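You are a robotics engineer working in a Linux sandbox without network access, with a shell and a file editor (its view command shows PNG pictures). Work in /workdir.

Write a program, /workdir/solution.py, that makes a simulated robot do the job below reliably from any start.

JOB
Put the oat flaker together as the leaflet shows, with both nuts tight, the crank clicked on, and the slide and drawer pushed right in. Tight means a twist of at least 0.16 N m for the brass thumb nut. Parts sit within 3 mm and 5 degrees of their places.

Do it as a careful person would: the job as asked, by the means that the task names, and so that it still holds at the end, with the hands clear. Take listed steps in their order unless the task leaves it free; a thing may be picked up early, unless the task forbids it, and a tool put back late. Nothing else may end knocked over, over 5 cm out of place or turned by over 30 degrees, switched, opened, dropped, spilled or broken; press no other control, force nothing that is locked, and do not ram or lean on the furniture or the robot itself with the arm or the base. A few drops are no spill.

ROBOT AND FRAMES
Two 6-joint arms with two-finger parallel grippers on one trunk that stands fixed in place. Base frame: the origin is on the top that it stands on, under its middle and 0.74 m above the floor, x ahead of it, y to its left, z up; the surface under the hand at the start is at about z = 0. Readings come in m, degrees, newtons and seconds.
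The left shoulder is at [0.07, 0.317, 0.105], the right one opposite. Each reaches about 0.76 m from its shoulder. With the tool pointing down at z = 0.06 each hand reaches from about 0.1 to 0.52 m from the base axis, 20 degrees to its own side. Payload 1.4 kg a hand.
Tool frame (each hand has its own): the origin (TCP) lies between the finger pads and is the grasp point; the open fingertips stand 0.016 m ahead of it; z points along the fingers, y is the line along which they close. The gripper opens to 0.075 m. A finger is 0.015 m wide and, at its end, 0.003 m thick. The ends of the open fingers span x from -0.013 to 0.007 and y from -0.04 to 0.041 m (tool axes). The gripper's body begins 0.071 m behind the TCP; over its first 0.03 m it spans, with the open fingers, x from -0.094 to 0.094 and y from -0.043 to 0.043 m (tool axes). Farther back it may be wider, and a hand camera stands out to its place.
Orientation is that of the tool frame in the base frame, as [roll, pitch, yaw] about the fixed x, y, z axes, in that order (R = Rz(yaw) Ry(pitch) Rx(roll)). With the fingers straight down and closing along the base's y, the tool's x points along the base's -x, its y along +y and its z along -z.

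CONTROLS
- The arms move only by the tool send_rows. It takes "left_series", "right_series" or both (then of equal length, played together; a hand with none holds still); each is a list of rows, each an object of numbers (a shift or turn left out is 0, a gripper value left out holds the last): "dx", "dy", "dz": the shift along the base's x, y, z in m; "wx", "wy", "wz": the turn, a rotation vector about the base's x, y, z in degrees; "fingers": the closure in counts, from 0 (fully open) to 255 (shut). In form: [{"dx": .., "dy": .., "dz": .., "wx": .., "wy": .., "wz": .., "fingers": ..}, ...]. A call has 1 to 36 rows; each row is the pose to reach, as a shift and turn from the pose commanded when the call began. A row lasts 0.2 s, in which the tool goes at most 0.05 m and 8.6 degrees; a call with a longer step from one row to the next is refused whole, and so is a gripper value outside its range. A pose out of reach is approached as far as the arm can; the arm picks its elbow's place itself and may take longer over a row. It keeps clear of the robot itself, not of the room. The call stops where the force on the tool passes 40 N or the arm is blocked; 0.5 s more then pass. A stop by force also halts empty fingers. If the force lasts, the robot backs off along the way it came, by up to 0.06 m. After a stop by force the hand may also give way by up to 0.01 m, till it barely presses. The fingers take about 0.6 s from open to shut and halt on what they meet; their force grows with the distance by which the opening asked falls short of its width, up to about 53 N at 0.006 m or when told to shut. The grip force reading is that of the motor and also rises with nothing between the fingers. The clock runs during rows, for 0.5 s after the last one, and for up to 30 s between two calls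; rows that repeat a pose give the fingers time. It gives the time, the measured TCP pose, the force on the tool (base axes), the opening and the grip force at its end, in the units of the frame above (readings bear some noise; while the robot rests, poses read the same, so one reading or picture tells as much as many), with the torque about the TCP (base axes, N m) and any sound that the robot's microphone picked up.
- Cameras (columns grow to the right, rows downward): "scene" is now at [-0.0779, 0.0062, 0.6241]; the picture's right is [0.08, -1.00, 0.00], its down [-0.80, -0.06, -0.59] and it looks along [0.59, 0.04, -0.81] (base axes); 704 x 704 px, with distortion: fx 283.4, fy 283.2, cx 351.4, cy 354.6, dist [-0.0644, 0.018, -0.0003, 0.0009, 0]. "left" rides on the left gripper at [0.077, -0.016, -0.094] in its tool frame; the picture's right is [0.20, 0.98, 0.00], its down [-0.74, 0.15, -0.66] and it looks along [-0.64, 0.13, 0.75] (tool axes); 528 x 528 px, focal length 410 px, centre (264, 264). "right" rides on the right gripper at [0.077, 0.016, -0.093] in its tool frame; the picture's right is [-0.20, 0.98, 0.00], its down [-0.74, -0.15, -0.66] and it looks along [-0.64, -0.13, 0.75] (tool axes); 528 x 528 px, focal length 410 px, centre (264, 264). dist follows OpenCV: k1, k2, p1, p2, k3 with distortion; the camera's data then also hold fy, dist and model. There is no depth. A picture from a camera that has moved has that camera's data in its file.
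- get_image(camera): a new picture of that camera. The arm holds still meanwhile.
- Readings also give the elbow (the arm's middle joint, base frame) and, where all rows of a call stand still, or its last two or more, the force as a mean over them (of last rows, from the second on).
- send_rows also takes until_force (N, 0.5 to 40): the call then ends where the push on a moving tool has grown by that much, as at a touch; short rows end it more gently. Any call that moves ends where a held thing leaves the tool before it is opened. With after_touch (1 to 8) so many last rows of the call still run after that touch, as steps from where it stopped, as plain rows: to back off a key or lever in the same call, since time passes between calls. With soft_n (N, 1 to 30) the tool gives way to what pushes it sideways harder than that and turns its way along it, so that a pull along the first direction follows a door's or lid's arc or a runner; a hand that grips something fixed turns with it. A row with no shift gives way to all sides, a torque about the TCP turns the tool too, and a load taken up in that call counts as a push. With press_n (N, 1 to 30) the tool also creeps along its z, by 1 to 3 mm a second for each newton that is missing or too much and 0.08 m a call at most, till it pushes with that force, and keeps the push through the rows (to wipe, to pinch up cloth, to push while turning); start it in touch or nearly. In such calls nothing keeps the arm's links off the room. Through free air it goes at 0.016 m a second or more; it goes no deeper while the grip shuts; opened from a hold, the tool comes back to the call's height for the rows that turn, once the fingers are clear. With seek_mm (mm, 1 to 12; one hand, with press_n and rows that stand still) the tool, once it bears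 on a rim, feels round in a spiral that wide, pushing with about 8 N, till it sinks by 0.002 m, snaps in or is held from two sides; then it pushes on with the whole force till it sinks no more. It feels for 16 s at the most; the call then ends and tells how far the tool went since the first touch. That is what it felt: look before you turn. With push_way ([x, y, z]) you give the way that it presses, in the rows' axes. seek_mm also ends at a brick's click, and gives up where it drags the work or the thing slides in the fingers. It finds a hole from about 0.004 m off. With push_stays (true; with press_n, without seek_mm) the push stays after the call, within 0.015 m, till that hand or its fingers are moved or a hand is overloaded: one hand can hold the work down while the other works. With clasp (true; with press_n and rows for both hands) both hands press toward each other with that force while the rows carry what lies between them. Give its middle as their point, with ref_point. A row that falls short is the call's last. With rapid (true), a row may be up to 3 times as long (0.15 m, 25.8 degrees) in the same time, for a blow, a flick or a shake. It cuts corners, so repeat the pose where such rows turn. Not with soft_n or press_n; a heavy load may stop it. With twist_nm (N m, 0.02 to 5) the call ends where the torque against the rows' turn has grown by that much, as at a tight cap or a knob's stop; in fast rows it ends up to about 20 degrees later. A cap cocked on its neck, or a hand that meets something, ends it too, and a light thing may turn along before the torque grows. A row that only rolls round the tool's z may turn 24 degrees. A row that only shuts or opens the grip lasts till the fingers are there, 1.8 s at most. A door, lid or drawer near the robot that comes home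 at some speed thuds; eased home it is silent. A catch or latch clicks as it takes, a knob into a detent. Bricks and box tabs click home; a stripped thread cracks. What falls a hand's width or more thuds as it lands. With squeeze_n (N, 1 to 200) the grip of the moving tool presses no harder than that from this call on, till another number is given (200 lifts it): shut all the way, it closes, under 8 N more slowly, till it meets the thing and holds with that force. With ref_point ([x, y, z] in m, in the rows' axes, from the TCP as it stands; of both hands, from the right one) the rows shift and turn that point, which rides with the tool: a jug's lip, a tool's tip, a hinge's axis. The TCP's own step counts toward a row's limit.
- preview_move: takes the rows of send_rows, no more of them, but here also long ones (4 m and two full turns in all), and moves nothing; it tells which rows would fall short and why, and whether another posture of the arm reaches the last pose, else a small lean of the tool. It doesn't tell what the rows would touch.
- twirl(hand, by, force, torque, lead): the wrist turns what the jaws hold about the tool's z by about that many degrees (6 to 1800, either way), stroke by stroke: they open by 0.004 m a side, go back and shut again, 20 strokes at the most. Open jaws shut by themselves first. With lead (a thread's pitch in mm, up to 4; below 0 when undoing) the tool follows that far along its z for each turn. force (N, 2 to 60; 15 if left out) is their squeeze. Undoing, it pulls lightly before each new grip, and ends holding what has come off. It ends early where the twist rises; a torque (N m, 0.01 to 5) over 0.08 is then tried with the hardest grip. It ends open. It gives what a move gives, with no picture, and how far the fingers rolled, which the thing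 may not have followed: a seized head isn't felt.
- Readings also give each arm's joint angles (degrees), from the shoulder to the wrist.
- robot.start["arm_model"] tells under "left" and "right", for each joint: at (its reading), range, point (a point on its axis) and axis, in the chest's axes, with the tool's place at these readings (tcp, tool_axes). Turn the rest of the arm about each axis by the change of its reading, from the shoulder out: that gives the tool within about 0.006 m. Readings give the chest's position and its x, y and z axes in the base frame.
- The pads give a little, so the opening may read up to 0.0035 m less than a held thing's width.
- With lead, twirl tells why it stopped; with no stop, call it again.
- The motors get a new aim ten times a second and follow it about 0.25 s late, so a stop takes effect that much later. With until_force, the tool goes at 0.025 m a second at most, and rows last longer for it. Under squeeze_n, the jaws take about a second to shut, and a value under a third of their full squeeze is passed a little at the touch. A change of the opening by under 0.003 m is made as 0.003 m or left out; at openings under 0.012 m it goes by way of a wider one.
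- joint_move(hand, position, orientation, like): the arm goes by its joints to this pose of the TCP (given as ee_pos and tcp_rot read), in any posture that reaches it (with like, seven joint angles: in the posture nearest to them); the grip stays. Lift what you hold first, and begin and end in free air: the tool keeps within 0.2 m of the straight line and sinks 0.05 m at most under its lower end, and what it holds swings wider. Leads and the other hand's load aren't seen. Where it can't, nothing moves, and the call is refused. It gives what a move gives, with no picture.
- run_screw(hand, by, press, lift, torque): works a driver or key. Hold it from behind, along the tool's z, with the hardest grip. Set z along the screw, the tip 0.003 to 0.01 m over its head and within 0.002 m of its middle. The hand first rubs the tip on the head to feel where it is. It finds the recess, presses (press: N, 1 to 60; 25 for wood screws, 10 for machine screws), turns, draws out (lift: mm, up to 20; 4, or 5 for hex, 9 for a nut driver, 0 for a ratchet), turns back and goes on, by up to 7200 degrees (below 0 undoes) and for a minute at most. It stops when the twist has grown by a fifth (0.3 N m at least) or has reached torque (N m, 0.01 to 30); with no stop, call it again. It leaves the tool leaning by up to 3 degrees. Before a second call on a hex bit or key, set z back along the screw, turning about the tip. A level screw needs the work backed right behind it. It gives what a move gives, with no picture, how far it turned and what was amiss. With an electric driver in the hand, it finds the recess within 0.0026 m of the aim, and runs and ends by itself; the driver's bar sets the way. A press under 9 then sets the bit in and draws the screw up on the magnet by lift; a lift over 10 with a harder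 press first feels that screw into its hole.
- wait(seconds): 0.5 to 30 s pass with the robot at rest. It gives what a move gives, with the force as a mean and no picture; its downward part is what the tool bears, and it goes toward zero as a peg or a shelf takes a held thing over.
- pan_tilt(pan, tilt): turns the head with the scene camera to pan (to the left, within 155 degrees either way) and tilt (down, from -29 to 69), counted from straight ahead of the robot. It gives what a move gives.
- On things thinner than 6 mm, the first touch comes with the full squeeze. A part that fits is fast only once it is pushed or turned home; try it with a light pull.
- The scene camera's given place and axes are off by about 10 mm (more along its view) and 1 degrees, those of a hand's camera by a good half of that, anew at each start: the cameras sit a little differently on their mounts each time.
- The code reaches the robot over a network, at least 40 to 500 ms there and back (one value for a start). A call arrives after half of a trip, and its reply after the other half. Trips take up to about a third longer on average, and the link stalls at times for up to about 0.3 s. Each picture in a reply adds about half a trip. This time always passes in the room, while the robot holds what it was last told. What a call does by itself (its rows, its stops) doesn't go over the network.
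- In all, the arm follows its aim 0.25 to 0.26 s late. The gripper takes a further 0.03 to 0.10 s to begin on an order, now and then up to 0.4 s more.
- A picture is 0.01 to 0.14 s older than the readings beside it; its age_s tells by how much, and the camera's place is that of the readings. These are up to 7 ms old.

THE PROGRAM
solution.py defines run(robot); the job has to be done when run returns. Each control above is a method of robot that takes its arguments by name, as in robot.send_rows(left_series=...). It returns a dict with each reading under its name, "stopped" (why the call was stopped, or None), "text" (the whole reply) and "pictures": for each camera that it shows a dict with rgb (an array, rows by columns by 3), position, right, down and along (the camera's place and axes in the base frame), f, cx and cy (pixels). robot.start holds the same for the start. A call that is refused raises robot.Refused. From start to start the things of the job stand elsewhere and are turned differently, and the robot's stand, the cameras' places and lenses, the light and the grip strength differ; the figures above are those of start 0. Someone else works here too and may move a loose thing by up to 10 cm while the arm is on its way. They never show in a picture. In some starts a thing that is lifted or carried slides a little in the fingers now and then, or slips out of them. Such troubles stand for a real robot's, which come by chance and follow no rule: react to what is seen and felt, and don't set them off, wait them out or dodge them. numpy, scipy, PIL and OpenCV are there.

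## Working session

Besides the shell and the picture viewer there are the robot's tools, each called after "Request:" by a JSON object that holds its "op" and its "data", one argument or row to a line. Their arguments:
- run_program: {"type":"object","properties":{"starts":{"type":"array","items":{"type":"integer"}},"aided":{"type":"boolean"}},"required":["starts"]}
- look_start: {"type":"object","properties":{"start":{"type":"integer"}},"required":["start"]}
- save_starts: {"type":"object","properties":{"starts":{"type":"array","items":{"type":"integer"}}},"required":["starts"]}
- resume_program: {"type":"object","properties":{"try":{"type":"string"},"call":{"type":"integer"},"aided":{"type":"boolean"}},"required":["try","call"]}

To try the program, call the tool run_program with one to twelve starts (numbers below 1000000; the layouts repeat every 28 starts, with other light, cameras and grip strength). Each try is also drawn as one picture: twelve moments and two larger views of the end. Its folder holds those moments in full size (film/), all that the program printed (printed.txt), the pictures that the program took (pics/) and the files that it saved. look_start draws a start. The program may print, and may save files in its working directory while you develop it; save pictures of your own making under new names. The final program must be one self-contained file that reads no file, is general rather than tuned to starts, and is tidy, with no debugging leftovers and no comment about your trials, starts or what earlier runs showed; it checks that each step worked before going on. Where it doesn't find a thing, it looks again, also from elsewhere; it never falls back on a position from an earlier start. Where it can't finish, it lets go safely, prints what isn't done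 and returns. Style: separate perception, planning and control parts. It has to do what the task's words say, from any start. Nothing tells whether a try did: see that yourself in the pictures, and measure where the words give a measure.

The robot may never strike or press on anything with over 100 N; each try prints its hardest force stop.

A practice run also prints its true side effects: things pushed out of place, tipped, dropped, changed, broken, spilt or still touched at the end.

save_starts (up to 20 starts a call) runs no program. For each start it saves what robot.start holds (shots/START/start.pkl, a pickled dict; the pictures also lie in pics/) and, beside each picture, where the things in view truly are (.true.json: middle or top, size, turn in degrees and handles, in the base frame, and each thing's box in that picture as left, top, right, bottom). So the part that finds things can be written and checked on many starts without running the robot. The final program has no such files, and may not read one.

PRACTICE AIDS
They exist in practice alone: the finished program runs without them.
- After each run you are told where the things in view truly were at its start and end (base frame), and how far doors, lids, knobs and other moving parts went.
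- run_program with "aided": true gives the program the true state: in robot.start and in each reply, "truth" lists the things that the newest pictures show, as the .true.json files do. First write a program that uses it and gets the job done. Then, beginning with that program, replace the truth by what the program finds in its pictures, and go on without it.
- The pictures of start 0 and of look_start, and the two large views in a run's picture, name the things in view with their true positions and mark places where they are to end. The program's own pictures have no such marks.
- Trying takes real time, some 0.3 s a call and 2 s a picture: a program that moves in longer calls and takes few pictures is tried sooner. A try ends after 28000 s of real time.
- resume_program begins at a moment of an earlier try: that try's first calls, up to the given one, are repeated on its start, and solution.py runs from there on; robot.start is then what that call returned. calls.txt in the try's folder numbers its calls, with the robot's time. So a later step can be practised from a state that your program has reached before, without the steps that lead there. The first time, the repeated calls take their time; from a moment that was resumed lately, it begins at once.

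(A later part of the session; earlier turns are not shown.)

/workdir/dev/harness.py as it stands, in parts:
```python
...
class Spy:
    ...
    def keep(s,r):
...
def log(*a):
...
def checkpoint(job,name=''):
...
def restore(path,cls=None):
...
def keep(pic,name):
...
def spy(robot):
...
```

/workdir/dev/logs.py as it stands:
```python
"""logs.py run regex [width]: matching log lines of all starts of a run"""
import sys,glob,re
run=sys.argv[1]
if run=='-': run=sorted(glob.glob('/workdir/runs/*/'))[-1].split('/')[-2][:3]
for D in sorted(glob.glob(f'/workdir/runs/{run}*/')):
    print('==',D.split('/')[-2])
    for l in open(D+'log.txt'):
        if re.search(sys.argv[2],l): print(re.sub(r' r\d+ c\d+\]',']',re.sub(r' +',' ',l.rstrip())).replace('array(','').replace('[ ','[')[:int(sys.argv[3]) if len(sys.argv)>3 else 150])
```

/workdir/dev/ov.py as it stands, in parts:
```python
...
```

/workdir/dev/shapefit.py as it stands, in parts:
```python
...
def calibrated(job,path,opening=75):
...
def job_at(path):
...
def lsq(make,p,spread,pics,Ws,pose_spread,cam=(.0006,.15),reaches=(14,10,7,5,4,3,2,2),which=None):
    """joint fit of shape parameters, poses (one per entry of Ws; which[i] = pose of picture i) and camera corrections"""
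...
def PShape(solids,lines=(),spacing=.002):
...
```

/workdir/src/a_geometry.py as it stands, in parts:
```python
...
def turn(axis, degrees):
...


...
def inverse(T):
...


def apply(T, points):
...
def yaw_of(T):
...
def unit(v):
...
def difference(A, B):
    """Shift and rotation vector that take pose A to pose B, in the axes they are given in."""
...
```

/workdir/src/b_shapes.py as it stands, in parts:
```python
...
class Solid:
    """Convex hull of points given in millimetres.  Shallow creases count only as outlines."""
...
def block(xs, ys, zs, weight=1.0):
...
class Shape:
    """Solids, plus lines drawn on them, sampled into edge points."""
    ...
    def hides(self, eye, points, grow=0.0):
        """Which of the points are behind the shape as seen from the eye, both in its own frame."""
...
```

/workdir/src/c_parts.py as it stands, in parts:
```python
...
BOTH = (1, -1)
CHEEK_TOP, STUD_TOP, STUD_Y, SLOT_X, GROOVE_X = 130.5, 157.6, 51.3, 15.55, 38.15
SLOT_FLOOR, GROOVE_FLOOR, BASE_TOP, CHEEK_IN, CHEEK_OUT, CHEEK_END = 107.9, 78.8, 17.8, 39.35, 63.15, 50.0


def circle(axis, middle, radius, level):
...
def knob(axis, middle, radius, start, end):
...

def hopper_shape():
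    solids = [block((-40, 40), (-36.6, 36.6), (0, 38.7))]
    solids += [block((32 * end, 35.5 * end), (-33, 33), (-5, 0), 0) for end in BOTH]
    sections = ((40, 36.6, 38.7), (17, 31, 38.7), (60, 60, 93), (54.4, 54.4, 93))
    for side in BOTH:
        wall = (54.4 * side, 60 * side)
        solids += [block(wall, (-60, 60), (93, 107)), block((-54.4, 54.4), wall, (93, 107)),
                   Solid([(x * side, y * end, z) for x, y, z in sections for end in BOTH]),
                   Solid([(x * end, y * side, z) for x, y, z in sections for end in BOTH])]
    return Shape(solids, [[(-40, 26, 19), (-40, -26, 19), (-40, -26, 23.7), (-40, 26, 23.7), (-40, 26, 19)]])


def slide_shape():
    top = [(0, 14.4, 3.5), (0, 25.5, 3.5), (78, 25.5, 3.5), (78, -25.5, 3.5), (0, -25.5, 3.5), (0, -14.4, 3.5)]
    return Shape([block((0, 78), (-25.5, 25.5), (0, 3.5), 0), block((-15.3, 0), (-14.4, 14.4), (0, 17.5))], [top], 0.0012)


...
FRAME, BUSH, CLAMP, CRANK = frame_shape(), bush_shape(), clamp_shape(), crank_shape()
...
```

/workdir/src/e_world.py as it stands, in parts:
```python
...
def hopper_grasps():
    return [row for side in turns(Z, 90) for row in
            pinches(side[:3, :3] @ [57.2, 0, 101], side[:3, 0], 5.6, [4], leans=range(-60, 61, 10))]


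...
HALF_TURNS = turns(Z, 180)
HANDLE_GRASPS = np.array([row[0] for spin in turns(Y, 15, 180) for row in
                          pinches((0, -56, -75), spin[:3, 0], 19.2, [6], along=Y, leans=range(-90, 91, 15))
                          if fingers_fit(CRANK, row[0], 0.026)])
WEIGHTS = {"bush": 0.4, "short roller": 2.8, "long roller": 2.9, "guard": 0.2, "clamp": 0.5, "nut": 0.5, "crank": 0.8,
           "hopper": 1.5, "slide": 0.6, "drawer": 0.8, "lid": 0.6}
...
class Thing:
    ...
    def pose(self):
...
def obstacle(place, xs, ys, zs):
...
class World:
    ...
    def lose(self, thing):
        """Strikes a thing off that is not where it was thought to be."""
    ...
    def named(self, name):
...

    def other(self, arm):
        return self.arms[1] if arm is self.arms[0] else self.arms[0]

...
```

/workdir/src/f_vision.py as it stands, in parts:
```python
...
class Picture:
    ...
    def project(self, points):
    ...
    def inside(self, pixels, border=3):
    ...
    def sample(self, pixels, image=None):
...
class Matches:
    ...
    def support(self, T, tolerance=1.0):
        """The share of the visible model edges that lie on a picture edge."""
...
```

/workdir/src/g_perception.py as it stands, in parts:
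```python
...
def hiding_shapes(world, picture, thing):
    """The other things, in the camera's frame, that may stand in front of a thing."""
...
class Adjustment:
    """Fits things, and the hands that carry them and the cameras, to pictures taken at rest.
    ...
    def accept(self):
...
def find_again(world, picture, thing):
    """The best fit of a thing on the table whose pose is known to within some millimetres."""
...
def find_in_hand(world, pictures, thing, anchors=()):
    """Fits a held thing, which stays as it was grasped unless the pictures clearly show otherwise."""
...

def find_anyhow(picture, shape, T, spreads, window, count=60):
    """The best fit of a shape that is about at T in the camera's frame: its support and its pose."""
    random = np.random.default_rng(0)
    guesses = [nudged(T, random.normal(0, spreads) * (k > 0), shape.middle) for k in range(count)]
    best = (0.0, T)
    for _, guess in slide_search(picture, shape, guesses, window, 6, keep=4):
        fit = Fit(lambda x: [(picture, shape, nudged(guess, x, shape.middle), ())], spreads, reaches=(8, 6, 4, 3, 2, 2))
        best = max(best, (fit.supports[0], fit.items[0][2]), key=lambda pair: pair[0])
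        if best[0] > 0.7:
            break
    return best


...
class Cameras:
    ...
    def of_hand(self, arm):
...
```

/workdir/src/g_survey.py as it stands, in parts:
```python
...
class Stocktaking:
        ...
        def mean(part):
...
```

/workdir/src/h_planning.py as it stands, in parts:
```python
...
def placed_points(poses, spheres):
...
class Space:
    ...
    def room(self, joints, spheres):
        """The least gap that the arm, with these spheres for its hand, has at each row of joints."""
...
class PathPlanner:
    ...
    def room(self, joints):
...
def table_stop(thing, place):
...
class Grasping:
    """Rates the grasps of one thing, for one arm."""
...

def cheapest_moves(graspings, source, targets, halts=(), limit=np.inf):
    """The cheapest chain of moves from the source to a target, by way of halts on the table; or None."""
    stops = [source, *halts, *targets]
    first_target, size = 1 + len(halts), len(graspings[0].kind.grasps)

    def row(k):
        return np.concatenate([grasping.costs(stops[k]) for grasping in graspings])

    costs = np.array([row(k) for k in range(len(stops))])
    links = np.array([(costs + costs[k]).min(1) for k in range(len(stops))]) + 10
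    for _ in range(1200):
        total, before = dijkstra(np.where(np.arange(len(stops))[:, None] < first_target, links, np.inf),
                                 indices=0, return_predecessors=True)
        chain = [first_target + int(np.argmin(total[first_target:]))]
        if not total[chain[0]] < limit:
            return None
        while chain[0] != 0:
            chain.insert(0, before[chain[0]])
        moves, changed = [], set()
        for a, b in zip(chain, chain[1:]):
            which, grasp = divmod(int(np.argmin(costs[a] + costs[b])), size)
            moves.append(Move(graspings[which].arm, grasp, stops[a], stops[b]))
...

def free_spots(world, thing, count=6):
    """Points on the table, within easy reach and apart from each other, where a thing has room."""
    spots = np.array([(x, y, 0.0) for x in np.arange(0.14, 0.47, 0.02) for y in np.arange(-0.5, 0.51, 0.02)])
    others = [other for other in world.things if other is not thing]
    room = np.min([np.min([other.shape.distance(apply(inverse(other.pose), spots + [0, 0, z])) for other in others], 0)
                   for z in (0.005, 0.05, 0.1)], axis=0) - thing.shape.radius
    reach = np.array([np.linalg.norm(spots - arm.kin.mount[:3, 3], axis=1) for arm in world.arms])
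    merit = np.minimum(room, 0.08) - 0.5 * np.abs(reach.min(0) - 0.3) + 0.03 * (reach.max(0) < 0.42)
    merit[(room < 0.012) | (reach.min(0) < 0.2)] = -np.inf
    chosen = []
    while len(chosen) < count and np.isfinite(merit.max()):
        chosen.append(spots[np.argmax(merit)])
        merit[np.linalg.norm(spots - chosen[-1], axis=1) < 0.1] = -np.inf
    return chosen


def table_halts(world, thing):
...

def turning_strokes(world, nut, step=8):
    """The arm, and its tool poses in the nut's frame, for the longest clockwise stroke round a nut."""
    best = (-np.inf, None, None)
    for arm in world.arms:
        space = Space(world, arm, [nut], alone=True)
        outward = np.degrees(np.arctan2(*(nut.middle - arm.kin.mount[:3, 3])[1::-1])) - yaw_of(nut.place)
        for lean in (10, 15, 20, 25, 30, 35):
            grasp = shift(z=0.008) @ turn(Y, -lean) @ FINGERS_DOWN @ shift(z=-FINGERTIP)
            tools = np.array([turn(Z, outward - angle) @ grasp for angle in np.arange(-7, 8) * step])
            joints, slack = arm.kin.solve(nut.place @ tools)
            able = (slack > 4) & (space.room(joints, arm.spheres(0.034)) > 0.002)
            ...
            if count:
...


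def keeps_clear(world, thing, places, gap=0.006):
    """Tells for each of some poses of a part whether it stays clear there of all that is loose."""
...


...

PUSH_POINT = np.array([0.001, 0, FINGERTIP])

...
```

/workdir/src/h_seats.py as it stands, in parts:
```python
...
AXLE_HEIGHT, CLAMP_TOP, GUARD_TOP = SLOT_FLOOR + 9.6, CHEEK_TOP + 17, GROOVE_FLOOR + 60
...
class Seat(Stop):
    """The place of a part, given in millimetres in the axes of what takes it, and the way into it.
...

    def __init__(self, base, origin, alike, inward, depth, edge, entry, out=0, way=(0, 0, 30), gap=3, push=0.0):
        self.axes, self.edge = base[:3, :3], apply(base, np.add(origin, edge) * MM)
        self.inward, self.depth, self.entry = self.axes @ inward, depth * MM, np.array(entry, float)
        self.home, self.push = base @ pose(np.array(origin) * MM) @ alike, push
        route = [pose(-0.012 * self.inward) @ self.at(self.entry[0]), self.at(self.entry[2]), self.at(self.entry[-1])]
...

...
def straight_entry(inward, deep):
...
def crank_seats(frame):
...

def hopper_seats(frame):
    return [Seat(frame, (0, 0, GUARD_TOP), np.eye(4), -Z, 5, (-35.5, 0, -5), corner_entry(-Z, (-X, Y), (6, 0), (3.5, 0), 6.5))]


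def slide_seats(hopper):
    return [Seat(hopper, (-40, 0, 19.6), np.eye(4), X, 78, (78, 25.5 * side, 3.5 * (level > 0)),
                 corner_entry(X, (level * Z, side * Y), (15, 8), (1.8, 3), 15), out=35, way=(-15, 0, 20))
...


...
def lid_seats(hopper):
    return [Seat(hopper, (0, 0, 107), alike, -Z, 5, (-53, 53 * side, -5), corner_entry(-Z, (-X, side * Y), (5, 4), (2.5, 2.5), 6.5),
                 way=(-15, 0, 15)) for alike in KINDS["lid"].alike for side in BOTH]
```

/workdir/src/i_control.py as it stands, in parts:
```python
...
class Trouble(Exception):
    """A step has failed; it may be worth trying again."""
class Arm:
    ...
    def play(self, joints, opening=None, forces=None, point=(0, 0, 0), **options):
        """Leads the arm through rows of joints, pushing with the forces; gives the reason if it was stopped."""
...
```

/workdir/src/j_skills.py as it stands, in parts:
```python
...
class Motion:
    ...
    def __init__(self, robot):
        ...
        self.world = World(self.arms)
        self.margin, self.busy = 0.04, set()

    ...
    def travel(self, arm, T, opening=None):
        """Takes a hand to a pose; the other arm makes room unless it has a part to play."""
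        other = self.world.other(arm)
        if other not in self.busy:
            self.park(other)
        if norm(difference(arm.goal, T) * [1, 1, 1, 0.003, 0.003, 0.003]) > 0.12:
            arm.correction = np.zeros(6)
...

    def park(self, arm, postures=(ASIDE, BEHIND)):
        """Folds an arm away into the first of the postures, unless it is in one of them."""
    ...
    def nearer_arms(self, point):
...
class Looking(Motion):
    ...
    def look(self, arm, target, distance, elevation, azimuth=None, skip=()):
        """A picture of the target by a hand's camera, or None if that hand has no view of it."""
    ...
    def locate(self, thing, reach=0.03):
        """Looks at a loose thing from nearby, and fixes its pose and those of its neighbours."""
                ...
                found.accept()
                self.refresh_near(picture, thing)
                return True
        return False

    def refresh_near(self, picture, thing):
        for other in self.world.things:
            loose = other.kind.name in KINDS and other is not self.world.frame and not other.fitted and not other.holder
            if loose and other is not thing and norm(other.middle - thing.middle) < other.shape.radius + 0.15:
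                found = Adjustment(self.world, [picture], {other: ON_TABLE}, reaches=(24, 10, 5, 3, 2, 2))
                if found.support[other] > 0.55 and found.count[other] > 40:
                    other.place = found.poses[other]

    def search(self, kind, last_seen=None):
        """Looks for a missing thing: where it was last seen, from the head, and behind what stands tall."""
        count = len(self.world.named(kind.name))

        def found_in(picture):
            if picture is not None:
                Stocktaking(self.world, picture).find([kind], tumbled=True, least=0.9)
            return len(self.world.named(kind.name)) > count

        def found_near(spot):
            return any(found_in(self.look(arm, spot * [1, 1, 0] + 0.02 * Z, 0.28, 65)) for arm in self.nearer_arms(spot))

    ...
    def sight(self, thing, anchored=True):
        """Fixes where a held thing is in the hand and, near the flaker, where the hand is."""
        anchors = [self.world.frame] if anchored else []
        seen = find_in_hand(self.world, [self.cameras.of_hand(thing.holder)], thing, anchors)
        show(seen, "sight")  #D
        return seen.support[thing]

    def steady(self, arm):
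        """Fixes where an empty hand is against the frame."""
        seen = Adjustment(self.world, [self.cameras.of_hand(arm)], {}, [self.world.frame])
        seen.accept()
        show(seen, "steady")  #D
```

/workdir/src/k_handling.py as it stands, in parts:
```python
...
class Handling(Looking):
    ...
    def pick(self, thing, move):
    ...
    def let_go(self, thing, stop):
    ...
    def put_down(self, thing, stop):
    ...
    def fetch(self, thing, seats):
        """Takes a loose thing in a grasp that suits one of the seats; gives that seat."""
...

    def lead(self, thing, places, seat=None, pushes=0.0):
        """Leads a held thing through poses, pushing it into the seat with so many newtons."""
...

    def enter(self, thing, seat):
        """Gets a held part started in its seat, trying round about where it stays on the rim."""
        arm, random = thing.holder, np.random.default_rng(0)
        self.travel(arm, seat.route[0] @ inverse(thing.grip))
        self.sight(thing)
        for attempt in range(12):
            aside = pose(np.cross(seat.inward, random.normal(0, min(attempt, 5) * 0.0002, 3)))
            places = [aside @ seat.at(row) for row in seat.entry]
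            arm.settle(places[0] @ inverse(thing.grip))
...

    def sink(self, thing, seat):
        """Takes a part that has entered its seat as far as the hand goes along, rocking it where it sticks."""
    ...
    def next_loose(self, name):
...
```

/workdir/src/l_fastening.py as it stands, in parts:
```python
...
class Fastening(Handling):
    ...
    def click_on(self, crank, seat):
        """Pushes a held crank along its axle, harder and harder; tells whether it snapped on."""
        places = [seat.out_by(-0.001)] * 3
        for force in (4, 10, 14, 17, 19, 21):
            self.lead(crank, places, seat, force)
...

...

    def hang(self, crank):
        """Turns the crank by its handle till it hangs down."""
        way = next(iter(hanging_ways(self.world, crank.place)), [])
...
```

View /workdir/view/a.png

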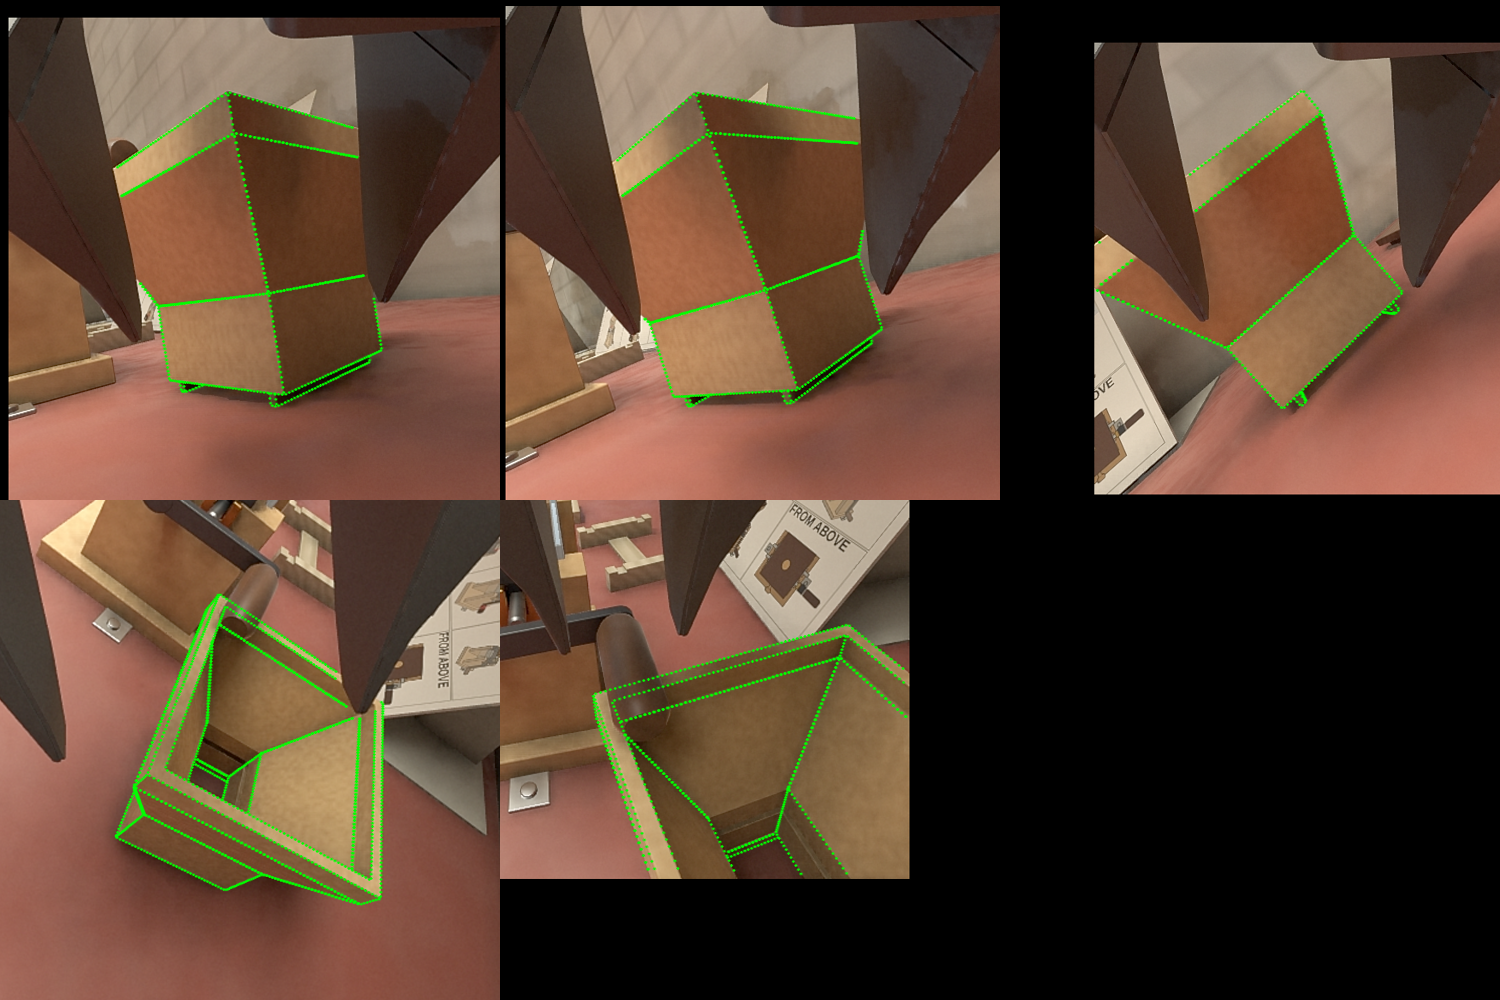

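```bash
cd /workdir; cp -r src snap/s03; python - <<'E'
p='src/c_parts.py'; s=open(p).read()
a=s.index('def hopper_shape'); b=s.index('def slide_shape')
s=s[:a]+'''def hopper_shape():
    solids = [block((31.8 * end, 35.2 * end), (-36, 36), (-6, 0), 0.5) for end in BOTH]
    sections = ((42.1, 37.7, 39.9), (31.9, 20.8, 39.9), (60.2, 60.2, 92.8), (54.3, 54.3, 92.8))
    for side in BOTH:
        wall = (54.3 * side, 60.2 * side)
        solids += [block(wall, (-60.2, 60.2), (92.8, HOPPER_TOP)), block((-54.3, 54.3), wall, (92.8, HOPPER_TOP)),
                   block((31.9 * side, 42.1 * side), (-37.7, 37.7), (0, 39.9)),
                   block((-31.9, 31.9), (20.8 * side, 37.7 * side), (0, 39.9)),
                   Solid([(x * side, y * end, z) for x, y, z in sections for end in BOTH]),
                   Solid([(x * end, y * side, z) for x, y, z in sections for end in BOTH])]
    return Shape(solids, [[(-42.1, 26.5 * side, z) for side, z in zip((1, -1, -1, 1, 1), np.take(MOUTH, (0, 0, 1, 1, 0)))]])


'''+s[b:]
s=s.replace("CHEEK_OUT, CHEEK_END = 107.9, 78.8, 17.8, 39.35, 63.15, 50.0\n","CHEEK_OUT, CHEEK_END = 107.9, 78.8, 17.8, 39.35, 63.15, 50.0\nHOPPER_TOP, MOUTH = 106.0, (19.8, 24.6)\n")
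open(p,'w').write(s)

p='src/e_world.py'; s=open(p).read()
s=s.replace("[57.2, 0, 101], side[:3, 0], 5.6, [4]","[57.25, 0, 100], side[:3, 0], 5.9, [5.5]")
s=s.replace('''    def other(self, arm):''','''    def landmarks(self):
        """The large things whose places are known for certain."""
        return [self.frame] + [thing for thing in self.named("hopper") if thing.fitted]

    def other(self, arm):''')
open(p,'w').write(s)

p='src/g_perception.py'; s=open(p).read()
s=s.replace('''def find_anyhow(''','''def slot_darkness(world, picture, hopper, end):
    """How much darker than the wall above and below it is where the slot would be at one end; None if hidden."""
    points = np.array([(42.2 * end, y, np.mean(MOUTH) + dz) for dz in np.arange(-9, 10) for y in range(-20, 21, 4)]) * MM
    T = inverse(picture.pose) @ hopper.pose
    seen = apply(T, points)
    pixels = picture.project(seen)
    shown = picture.inside(pixels) & (-end * T[:3, 0] @ unit(seen[0]) > 0.3)
    for shape, place, grow in picture.blockers + hiding_shapes(world, picture, hopper) + [(hopper.shape, T, 0.0)]:
        shown &= ~shape.hides(inverse(place)[:3, 3], apply(inverse(place), seen), grow)
    columns = shown.reshape(19, -1).all(0)
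    if columns.sum() < 4:
        return None
    profile = np.median(picture.sample(pixels).mean(2).reshape(19, -1)[:, columns], axis=1)
    return 1 - profile[6:13].min() / min(profile[:3].mean(), profile[-3:].mean())


def find_anyhow(''')
open(p,'w').write(s)

p='src/h_planning.py'; s=open(p).read()
a=s.index('def keeps_clear'); b=s.index('PUSH_POINT =')
s=s[:a]+'''def in_the_way(world, zone, places, but):
    """The loose parts that a shape would come close to in any of some poses."""
    points = placed_points(np.array(places), zone.spheres).reshape(-1, 3)
    return [thing for thing in world.things if thing.kind.name in WEIGHTS and not thing.fitted and thing is not but
            and thing.shape.distance(apply(inverse(thing.pose), points)).min() < 0.008]


'''+s[b:]
s=s.replace('''def free_spots(world, thing, count=6):
    """Points on the table, within easy reach and apart from each other, where a thing has room."""
    spots = np.array([(x, y, 0.0) for x in np.arange(0.14, 0.47, 0.02) for y in np.arange(-0.5, 0.51, 0.02)])
    others = [other for other in world.things if other is not thing]
''','''def free_spots(world, thing, count=6):
    """Points on the table, within easy reach and apart from each other, where a thing has room."""
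    spots = np.array([(x, y, 0.0) for x in np.arange(0.14, 0.47, 0.02) for y in np.arange(-0.5, 0.51, 0.02)])
    others = [other for other in world.things if other is not thing]
    others += [obstacle(world.frame.place, (-100, 70), (-155, -80), (0, 130))]
''')
open(p,'w').write(s)
p='src/e_world.py'; s=open(p).read()
a=s.index('HANDLE_GRASPS'); b=s.index('WEIGHTS =')
s=s[:a]+s[b:]
open(p,'w').write(s)
p='src/l_fastening.py'; s=open(p).read()
s=s[:s.index('\n    def hang(')]
s=s.replace("(4, 10, 14, 17, 19, 21)","(4, 10, 14, 17, 19)")
open(p,'w').write(s)

p='src/h_seats.py'; s=open(p).read()
s=s.replace("gap=3, push=0.0):","gap=3, push=0.0, view=None):")
s=s.replace("self.home, self.push = base @ pose(np.array(origin) * MM) @ alike, push","self.home, self.push, self.view = base @ pose(np.array(origin) * MM) @ alike, push, view")
a=s.index('def hopper_seats'); b=s.index('def slide_seats')
s=s[:a]+'''def hopper_seats(frame):
    return [Seat(frame, (0, 0, GUARD_TOP), np.eye(4), -Z, 31, (0, 0, -6), straight_entry(-Z, 33), way=(0, 0, 22), gap=5,
                 view=(0.2, 15, 45))]


'''+s[b:]
s=s.replace("(-40, 0, 19.6)","(-42.1, 0, MOUTH[0] + 0.5)").replace("(0, 0, 107), alike","(0, 0, HOPPER_TOP), alike")
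open(p,'w').write(s)

p='src/j_skills.py'; s=open(p).read()
s=s.replace("self.margin, self.busy = 0.04, set()","self.margin, self.watcher = 0.04, None")
s=s.replace('''        """Takes a hand to a pose; the other arm makes room unless it has a part to play."""
        other = self.world.other(arm)
        if other not in self.busy:
            self.park(other)
''','''        """Takes a hand to a pose; the other arm makes room, unless one of the two is to watch the other."""
        if self.watcher is None:
            self.park(self.world.other(arm))
''')
s=s.replace('''                self.refresh_near(picture, thing)
                return True
        return False
''','''                self.refresh_near(picture, thing)
                return thing.kind.name != "hopper" or self.find_slot(thing, picture)
        return False

    def find_slot(self, hopper, picture):
        """Settles at which end the hopper has its slot; but for that it looks the same both ways round."""
        views = [(arm, end) for arm in self.nearer_arms(hopper.middle) for end in BOTH]
        views.sort(key=lambda view: view[1] * hopper.place[:3, 0] @ unit(hopper.middle - view[0].kin.mount[:3, 3]))
        while True:
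            for end in BOTH * (picture is not None):
                darkness = slot_darkness(self.world, picture, hopper, end)
                log("slot", end, darkness)  #D
                if darkness is not None and not 0.1 < darkness < 0.25:
                    if (darkness > 0.1) == (end > 0):
                        hopper.place = hopper.place @ turn(Z, 180)
                    return True
            if not views:
                return False
            arm, end = views.pop(0)
            picture = self.look(arm, apply(hopper.place, [0.048 * end, 0, 0.022]), 0.2, 30, yaw_of(hopper.place) + 90 * (1 + end))
            if picture is not None:
                find_again(self.world, picture, hopper).accept()
''')
s=s.replace('''        anchors = [self.world.frame] if anchored else []
        seen = find_in_hand(self.world, [self.cameras.of_hand(thing.holder)], thing, anchors)
''','''        pictures = [self.cameras.of_hand(arm) for arm in (thing.holder, self.watcher) if arm]
        seen = find_in_hand(self.world, pictures, thing, self.world.landmarks() * anchored)
''')
s=s.replace('''    def steady(self, arm):
        """Fixes where an empty hand is against the frame."""
        seen = Adjustment(self.world, [self.cameras.of_hand(arm)], {}, [self.world.frame])
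''','''    def watch(self, thing, seat):
        """Has the free hand look on from its side as a held part goes into its seat."""
        self.watcher = self.world.other(thing.holder)
        distance, elevation, azimuth = seat.view
        azimuth = yaw_of(self.world.frame.place) + (azimuth if self.watcher is self.right else -azimuth)
        mouth = seat.edge - (seat.depth + 0.005) * seat.inward
        if self.look(self.watcher, mouth, distance, elevation, azimuth, [thing] + [t for t in self.world.things if t.fitted]) is None:
            self.watcher = None

    def steady(self, arm):
        """Fixes where an empty hand is against the flaker."""
        seen = Adjustment(self.world, [self.cameras.of_hand(arm)], {}, self.world.landmarks())
''')
open(p,'w').write(s)

p='src/k_handling.py'; s=open(p).read()
s=s.replace('''        self.travel(arm, seat.route[0] @ inverse(thing.grip))
        self.sight(thing)
        for attempt in range(12):''','''        self.travel(arm, seat.route[0] @ inverse(thing.grip))
        if seat.view:
            self.watch(thing, seat)
        self.sight(thing)
        for attempt in range(12):''')
s=s.replace('''    def lead(self, thing''','''    def make_way(self, thing, seats):
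        """Moves a loose thing to a free spot, and if it can, to one that suits its own seats."""
        if not self.locate(thing):
            return self.world.lose(thing)
        moves = plan_detour(self.world, thing, seats)
        if moves is None:
            raise Trouble("the %s cannot be moved out of the way" % thing.kind.name)
        log("detour", thing.kind.name, thing.middle * 1e3, [(m.arm.side, m.grasp, (m.target.place @ thing.kind.grasps[m.grasp])[:3, 2], m.target.place[:2, 3] * 1e3) for m in moves])  #D
        self.pick(thing, moves[0])
        self.put_down(thing, moves[0].target)

    def lead(self, thing''')
open(p,'w').write(s)
p='src/h_planning.py'; s=open(p).read()
s=s.replace('''def cheapest_moves(graspings, source, targets, halts=(), limit=np.inf):''','''def cheapest_moves(graspings, source, targets, halts=(), limit=np.inf, direct=True):''')
s=s.replace('''        total, before = dijkstra(np.where(np.arange(len(stops))[:, None] < first_target, links, np.inf),
                                 indices=0, return_predecessors=True)
''','''        links[first_target:] = np.inf
        links[0, first_target:] += 0 if direct else np.inf
        total, before = dijkstra(links, indices=0, return_predecessors=True)
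''')
s=s.replace('''def turning_strokes(''','''def plan_detour(world, thing, targets):
    """Moves that begin by setting a loose thing down elsewhere."""
    graspings = [Grasping(world, arm, thing) for arm in world.arms]
    source, halts = table_stop(thing, thing.place), table_halts(world, thing)
    return cheapest_moves(graspings, source, targets, halts, direct=False) or cheapest_moves(graspings, source, halts)


def turning_strokes(''')
open(p,'w').write(s)
E
cat > dev/exp1.py <<'E'
exec(open('/workdir/dev/harness.py').read())
def run(robot):
    robot=spy(robot); s=restore('/workdir/runs/025_start16/ck0478.pkl',Fastening); w=s.world; F=w.frame.place; s.watcher=None
    for a in s.arms: a.adrift=99
    try:
        th=s.next_loose('crank'); seats=crank_seats(F)
        for o in in_the_way(w,CRANK,[q.home for q in seats],th): s.make_way(o,hopper_seats(F))
        checkpoint(s,'way')
        seat=s.fetch(th,seats); a=th.holder
        s.enter(th,seat); s.sink(th,seat); log(s.click_on(th,seat)); s.let_go(th,seat); th.place=seats[0].home; th.fitted=True
        for k in range(3): keep(s.cameras.of_hand(a),'after')
        keep(s.look(s.right,apply(F,[-.0155,-.092,.09]),0.2,20,80,w.things),'axle'); checkpoint(s,'crank')
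        for n in ('slide','drawer','lid'):
            h=s.next_loose(n); s.locate(h)
            for az,el in ((-50,10),(0,25),(60,10),(-100,30)): keep(s.look(s.right,h.middle,0.1+h.shape.radius,el,az,[h]),n)
    except Exception: log(traceback.format_exc())
E
```

```text
(no output)
```

Request:
{"op": "resume_program", "data": {
  "try": "025_start16",
  "call": 478
}}

```text
start 16: the program ran to its end; ended at 1188 s after 78 calls; force stops 0; side effects: none; picture: runs/031_start16/film.png
truly, at the start (base frame, m): bronze bush middle [0.162, 0.149, 0.011], turned 32.0 degrees; bronze bush middle [0.254, 0.206, 0.011], turned -108.0 degrees; bronze bush middle [0.468, 0.038, 0.011], turned 79.0 degrees; bronze bush middle [0.457, 0.405, 0.011], turned -159.0 degrees; long roller middle [0.434, 0.17, 0.024], turned -169.0 degrees; short roller middle [0.494, 0.188, 0.024], turned 11.0 degrees; clear guard middle [0.354, 0.324, 0.035], turned -90.0 degrees; bearing clamp middle [0.259, 0.35, 0.012], turned 135.0 degrees; clear guard middle [0.402, 0.324, 0.035], turned -90.0 degrees; oat hopper middle [0.461, -0.175, 0.056], turned -173.0 degrees; feed slide middle [0.321, -0.31, 0.009], turned 51.0 degrees; hopper lid middle [0.563, -0.343, 0.02], turned -79.0 degrees; flake drawer middle [0.283, -0.439, 0.029], turned -98.0 degrees; brass thumb nut middle [0.191, -0.179, 0.008], turned 128.0 degrees; brass thumb nut middle [0.164, -0.232, 0.008], turned -99.0 degrees; flaker crank middle [0.307, -0.202, 0.01], turned 3.0 degrees
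truly, at the end (base frame, m): bronze bush middle [0.365, -0.051, 0.119], turned -90.0 degrees; bronze bush middle [0.365, 0.051, 0.119], turned -90.0 degrees; bronze bush middle [0.334, -0.051, 0.119], turned -90.0 degrees; bronze bush middle [0.335, 0.051, 0.119], turned 90.0 degrees; long roller middle [0.335, -0.005, 0.118], turned 180.0 degrees; short roller middle [0.365, 0.0, 0.118], turned 0.0 degrees; clear guard middle [0.388, 0.0, 0.108], turned 90.0 degrees; bearing clamp middle [0.349, 0.051, 0.136], turned 90.0 degrees; clear guard middle [0.312, 0.0, 0.108], turned 90.0 degrees; bearing clamp middle [0.349, -0.051, 0.136], turned -91.0 degrees; oat hopper middle [0.249, 0.199, 0.056], turned -90.0 degrees; feed slide middle [0.321, -0.31, 0.009], turned 51.0 degrees; hopper lid middle [0.563, -0.343, 0.02], turned -79.0 degrees; flake drawer middle [0.283, -0.439, 0.029], turned -98.0 degrees; brass thumb nut middle [0.35, 0.051, 0.156], turned 149.0 degrees; brass thumb nut middle [0.35, -0.051, 0.156], turned 18.0 degrees
```

```bash
cd /workdir; python dev/logs.py - '.' 200 | cut -c1-200; python dev/ov.py - 4 400 'o*hopper' 'o04[89]*grasp' 'o04[89]*sight' 'o*after' 'o*axle'
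```

```text
== 031_start16
[481 1050s] fit locate hopper hopper 0.80/1182 x [[0.1, -0.0, -1.1, 0.1, 0.0, -0.0], [-1.7, 0.5, 0.0, -0.0, 0.0, 0.2]]
[481 1050s] slot 1 None
[481 1050s] slot -1 None
[485 1062s] slot 1 0.61792296
[485 1062s] detour hopper [454.47 -171.04 54.99] [('right', 43, [0. , 0.5 , -0.87]), [240., 200.])), ('right', 42, [-0.01, 0.64, -0.77]), [339.55, 4.12]))]
[488 1073s] fit before grasp hopper 0.71/672 x [[0.1, -0.0, -1.2, 0.1, -0.1, 0.0], [-1.6, 0.7, 0.0, -0.0, 0.0, 0.3]]
[490 1077s] closed 7.0 5.9 [-0.09 2.16 -0.61 -0.33 0.23 0.28] [2.8 1.1 1.3]
[492 1079s] fit sight hopper 0.75/521 x [[0.0, -0.0, 0.0, 0.0, 0.0, -0.0], [0.0, -0.1, -2.3, -3.4, -0.5, 2.4]]
[496 1088s] CHECKPOINT way
[499 1092s] fit locate crank crank 0.76/325 x [[-0.0, 0.0, 0.3, -0.2, -0.0, 0.0], [0.5, -0.5, -0.0, 0.0, 0.0, -0.9]]
[499 1092s] moves crank [299.24 -198.58 10. ] [('right', 33, [0.26, 0. , -0.97]), [324.87, -76.03]))]
[501 1095s] fit before grasp crank 0.72/275 x [[0.0, 0.0, 0.5, 0.1, 0.0, 0.0], [-0.8, -0.1, -0.0, -0.0, -0.0, 0.1]]
[503 1099s] closed 5.3 6.0 [0.39 -0.22 0.65 -0.11 0.12 0.04] [-0.8 -0.9 1.8]
[505 1101s] fit sight crank 0.71/102 x [[-0.0, 0.0, -0.0, 0.0, -0.0, -0.0], [-0.0, -0.1, -0.1, -0.0, 0.1, -0.0]]
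[507 1102s] fit sight crank 0.71/103 frame 0.81/106 x [[1.0, -0.1, -0.4, -0.0, 0.1, 0.0], [-0.0, -0.1, -0.0, -0.0, 0.0, -0.0]]
[509 1105s] fit sight crank 0.71/103 frame 0.78/116 x [[0.6, -0.0, -0.1, 0.0, 0.0, 0.0], [-0.1, -0.1, -0.0, -0.0, 0.0, -0.0]]
[509 1105s] hover [0.02 -2. 1.2 -0.07 0.11 0.03]
[509 1105s] sag [-0.35 0.04 -0.29 0.43 -0.11 -0.36] [0. 0.23 0.2 0.12 -0.12 0.02]
[510 1108s] entered 0 short -5.8 [0.27 5.82 1.28 1.14 -0.24 -0.2 ] [-2. -1.5 -2.7]
[511 1109s] sunk 1.5 short -1.1 [0.08 1.12 0.62 -0.23 -0.27 -0.14] [-2.8 -2.8 -2.4]
[513 1112s] push 4 [-0.18 3.69 0.92 0.33 -0.24 -0.05] [0.1 -4. -1.4]
[514 1113s] push 10 [0.27 5.48 1.12 0.71 -0.43 -0.04] [0.3 -8.1 -1. ]
[515 1115s] push 14 [0.69 6.66 1.34 1. -0.52 -0.06] [0.9 -10.7 1. ]
[516 1116s] ODD send_rows {'heard': 'snap'}
[516 1116s] push 17 [1.38 8.76 1.21 1.27 -0.72 -0.17] [-1.1 -14.8 0.9]
[517 1118s] True
[525 1128s] CHECKPOINT crank
[527 1131s] fit locate slide slide 0.90/285 x [[-0.0, 0.0, 0.1, 0.2, -0.4, 0.0], [0.1, -0.1, -0.0, -0.0, 0.0, -0.2]]
[537 1152s] fit locate drawer drawer 0.82/597 x [[-0.0, 0.0, 0.0, -0.0, -0.2, -0.0], [0.5, -1.0, -0.0, 0.0, 0.0, -0.2]]
[548 1172s] fit locate lid lid 0.71/360 x [[0.0, -0.1, -3.5, 0.1, -0.1, -0.0], [-1.0, 2.7, 0.0, 0.0, 0.0, 0.0]]
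```

View /workdir/view/a.png

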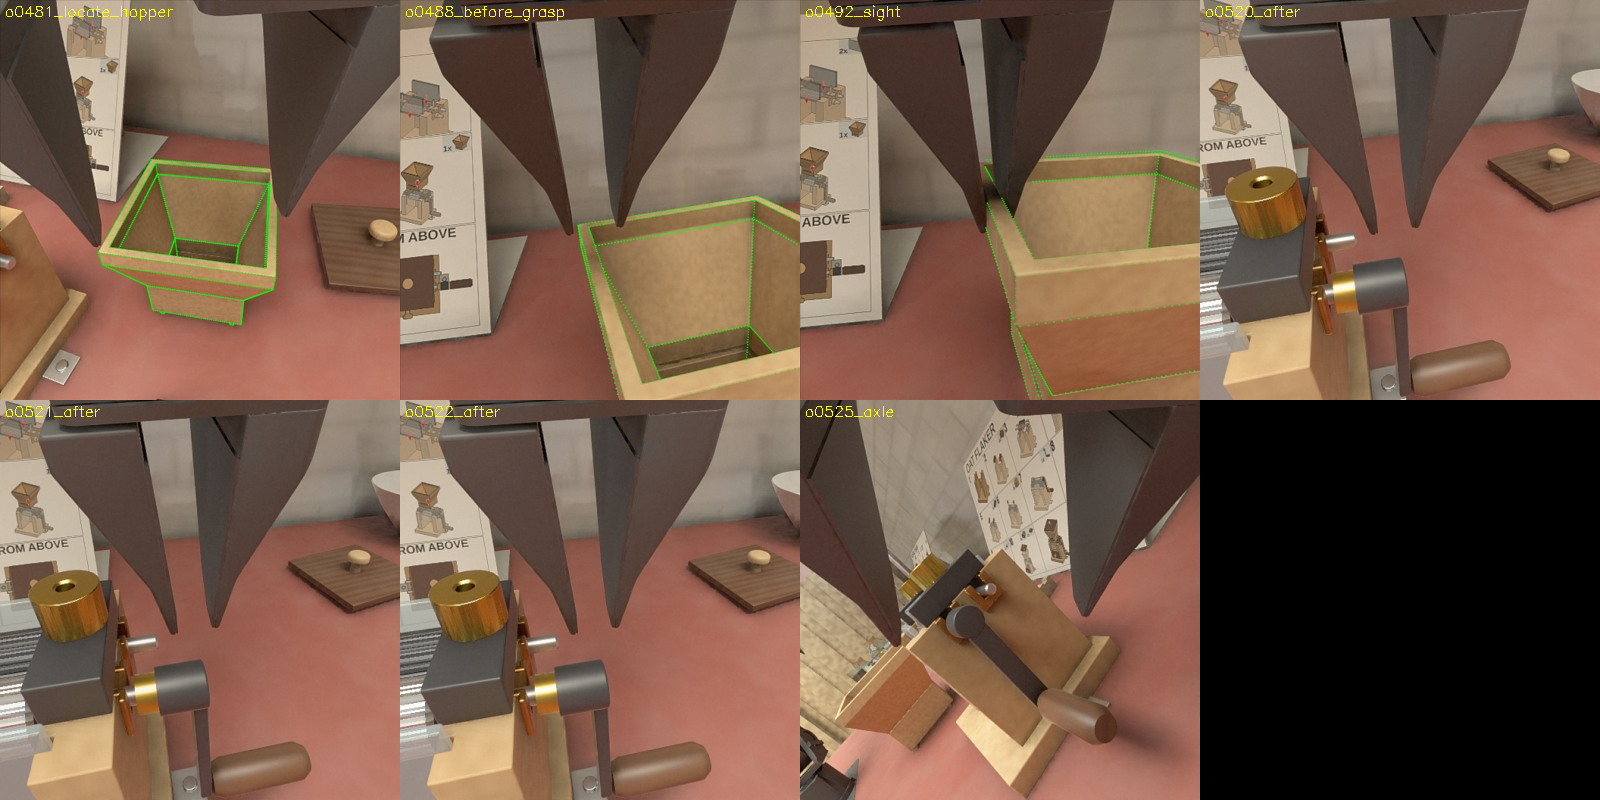

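```bash
cd /workdir; cat > /tmp/f1.py <<'E'
exec(open('/workdir/dev/shapefit.py').read())
job=job_at('/workdir/runs/031_start16/ck0525.pkl'); w=job.world
P=sorted(glob.glob('/workdir/runs/031_start16/pics/*right.png')); P=[p[:-4] for p in P]
what=sys.argv[1]
if what=='crank':
    pic=calibrated(job,P[-16]); pic.arm=job.right; c=w.named('crank')[0]; H=c.place
    a=Adjustment(w,[pic],{c:np.array([.003]*3+[1,15,1])},[w.frame]); print(a.support.values(),difference(H,a.poses[c])*U)
if what=='slide':
    def make(L,W,T,kx,ky,kz,k0): return PShape([block((0,L),(-W,W),(0,T)),block((-kx,0),(-ky,ky),(k0,kz))],spacing=.001)
    p=dict(L=78,W=25.5,T=3.5,kx=15.5,ky=14.4,kz=17.5,k0=0); pics=[calibrated(job,q) for q in P[-15:-10]]
    lsq(make,p,{**{k:1 for k in p},'W':.3,'k0':.01},pics,[w.named('slide')[0].place],ON_TABLE,(.001,.25),reaches=(24,14,10,7,5,4,3,2,2))
if what=='drawer':
    def make(L,W,H,t,tb,tf,f,fy,fz,f0,kz,r1,r2,k1,k2,fl):
        solids = [block((0, L), (-W, W), (0, fl)), block((-f, 0), (-fy, fy), (f0, fz))]
        solids += [block((0, L), (W * side, (W-t) * side), (fl, H)) for side in BOTH]
        solids += [block(xs, (t-W, W-t), (fl, H)) for xs in ((0, tf), (L-tb, L))]
        return PShape(solids + [rod(0, (0, kz), r1, (-f, -k1), 0.5, 18), knob(0, (0, kz), r2, -k1, -k2)])
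    p=dict(L=91.2,W=38.3,H=51.4,t=4.6,tb=4.6,tf=4.6,f=7.2,fy=46,fz=56.7,f0=0,kz=30,r1=4.8,r2=11,k1=18.2,k2=29.5,fl=4); pics=[calibrated(job,q) for q in P[-10:-5]]
    lsq(make,p,{**{k:1 for k in p},'fy':.3,'f0':.01},pics,[w.named('drawer')[0].place],ON_TABLE,(.001,.25),reaches=(24,14,10,7,5,4,3,2,2))
if what=='lid':
    def make(R,z0,z1,r,r1,r2,k1,k2): return PShape([block((-R,R),(-R,R),(z0-5,z1-5)),block((-r,r),(-r,r),(-5,z0-5)),rod(2,(0,0),r1,(z1-5,k1-5),.5,18),knob(2,(0,0),r2,k1-5,k2-5)])
    p=dict(R=61,z0=5,z1=11,r=53,r1=5.8,r2=12.2,k1=29,k2=39); pics=[calibrated(job,q) for q in P[-5:]]
    lsq(make,p,{**{k:1.5 for k in p},'R':.2,'k2':.4},pics,[w.named('lid')[0].place],ON_TABLE,(.001,.25),reaches=(24,14,10,7,5,4,3,2,2))
E
python /tmp/f1.py crank; for k in slide drawer lid; do python /tmp/f1.py $k; cp view/a.png /tmp/$k.png; done; python - <<'E'
import cv2,numpy as np
rows=[]
for k in ('slide','drawer','lid'):
    im=cv2.imread(f'/tmp/{k}.png'); rows.append(np.hstack([im[:500,500:],im[500:,:1000]]))
cv2.imwrite('/workdir/view/a.png',cv2.resize(np.vstack(rows),None,fx=.8,fy=.8,interpolation=cv2.INTER_AREA))
E
```

```text
dict_values([np.float64(0.6801779255739305), np.float64(0.7795924170245169)]) [-0.39  2.85  2.1   0.29  2.53  0.47]
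L=78.12(0.22) W=25.52(0.08) T=3.37(0.04) kx=15.45(0.08) ky=14.44(0.06) kz=17.10(0.07) k0=0.00(0.01)
[[-1.9, -0.1, 0.0, 0.0, 0.0, 0.1], [0.2, -0.1, -0.1, 0.2, -0.2, -0.0], [-0.3, -0.5, -1.7, 0.1, -0.1, -0.1], [-0.9, 0.5, -0.3, -0.0, 0.2, 0.2], [0.0, -0.3, -0.4, -0.1, 0.3, 0.1], [0.9, 0.5, -0.6, -0.0, -0.3, -0.1]]
support [0.88, 0.82, 0.78, 0.81, 0.77]
L=90.15(0.21) W=38.16(0.10) H=51.13(0.12) t=4.68(0.07) tb=4.78(0.10) tf=3.63(0.08) f=7.85(0.06) fy=45.83(0.11) fz=56.39(0.13) f0=0.00(0.01) kz=29.75(0.13) r1=5.53(0.16) r2=11.04(0.09) k1=18.67(0.16) k2=30.20(0.14) fl=2.94(0.18)
[[-0.3, -0.5, 0.0, -0.0, 0.0, -0.2], [-0.9, 0.9, -0.6, 0.1, -0.1, 0.1], [0.4, 0.6, -0.1, 0.6, 0.0, -0.2], [-0.8, 0.2, -0.6, 0.2, 0.2, -0.1], [0.2, -1.6, -0.1, -0.1, 0.1, 0.3], [1.0, -0.1, -0.4, 0.1, -0.4, -0.3]]
support [0.84, 0.74, 0.83, 0.74, 0.86]
R=61.35(0.13) z0=5.63(0.28) z1=13.37(0.27) r=47.20(0.77) r1=6.21(0.13) r2=12.92(0.14) k1=31.94(0.31) k2=38.19(0.26)
[[-0.4, 0.6, 0.0, -0.0, 0.0, -0.1], [-0.2, -0.5, 0.2, 0.0, -0.1, -0.2], [0.6, 0.2, -2.0, 0.2, -0.2, -0.1], [-0.6, 0.9, -0.9, 0.1, 0.1, 0.2], [0.3, -0.1, -1.1, 0.1, 0.1, 0.2], [-0.1, -0.5, -0.5, -0.0, -0.2, 0.0]]
support [0.75, 0.75, 0.8, 0.73, 0.87]
```

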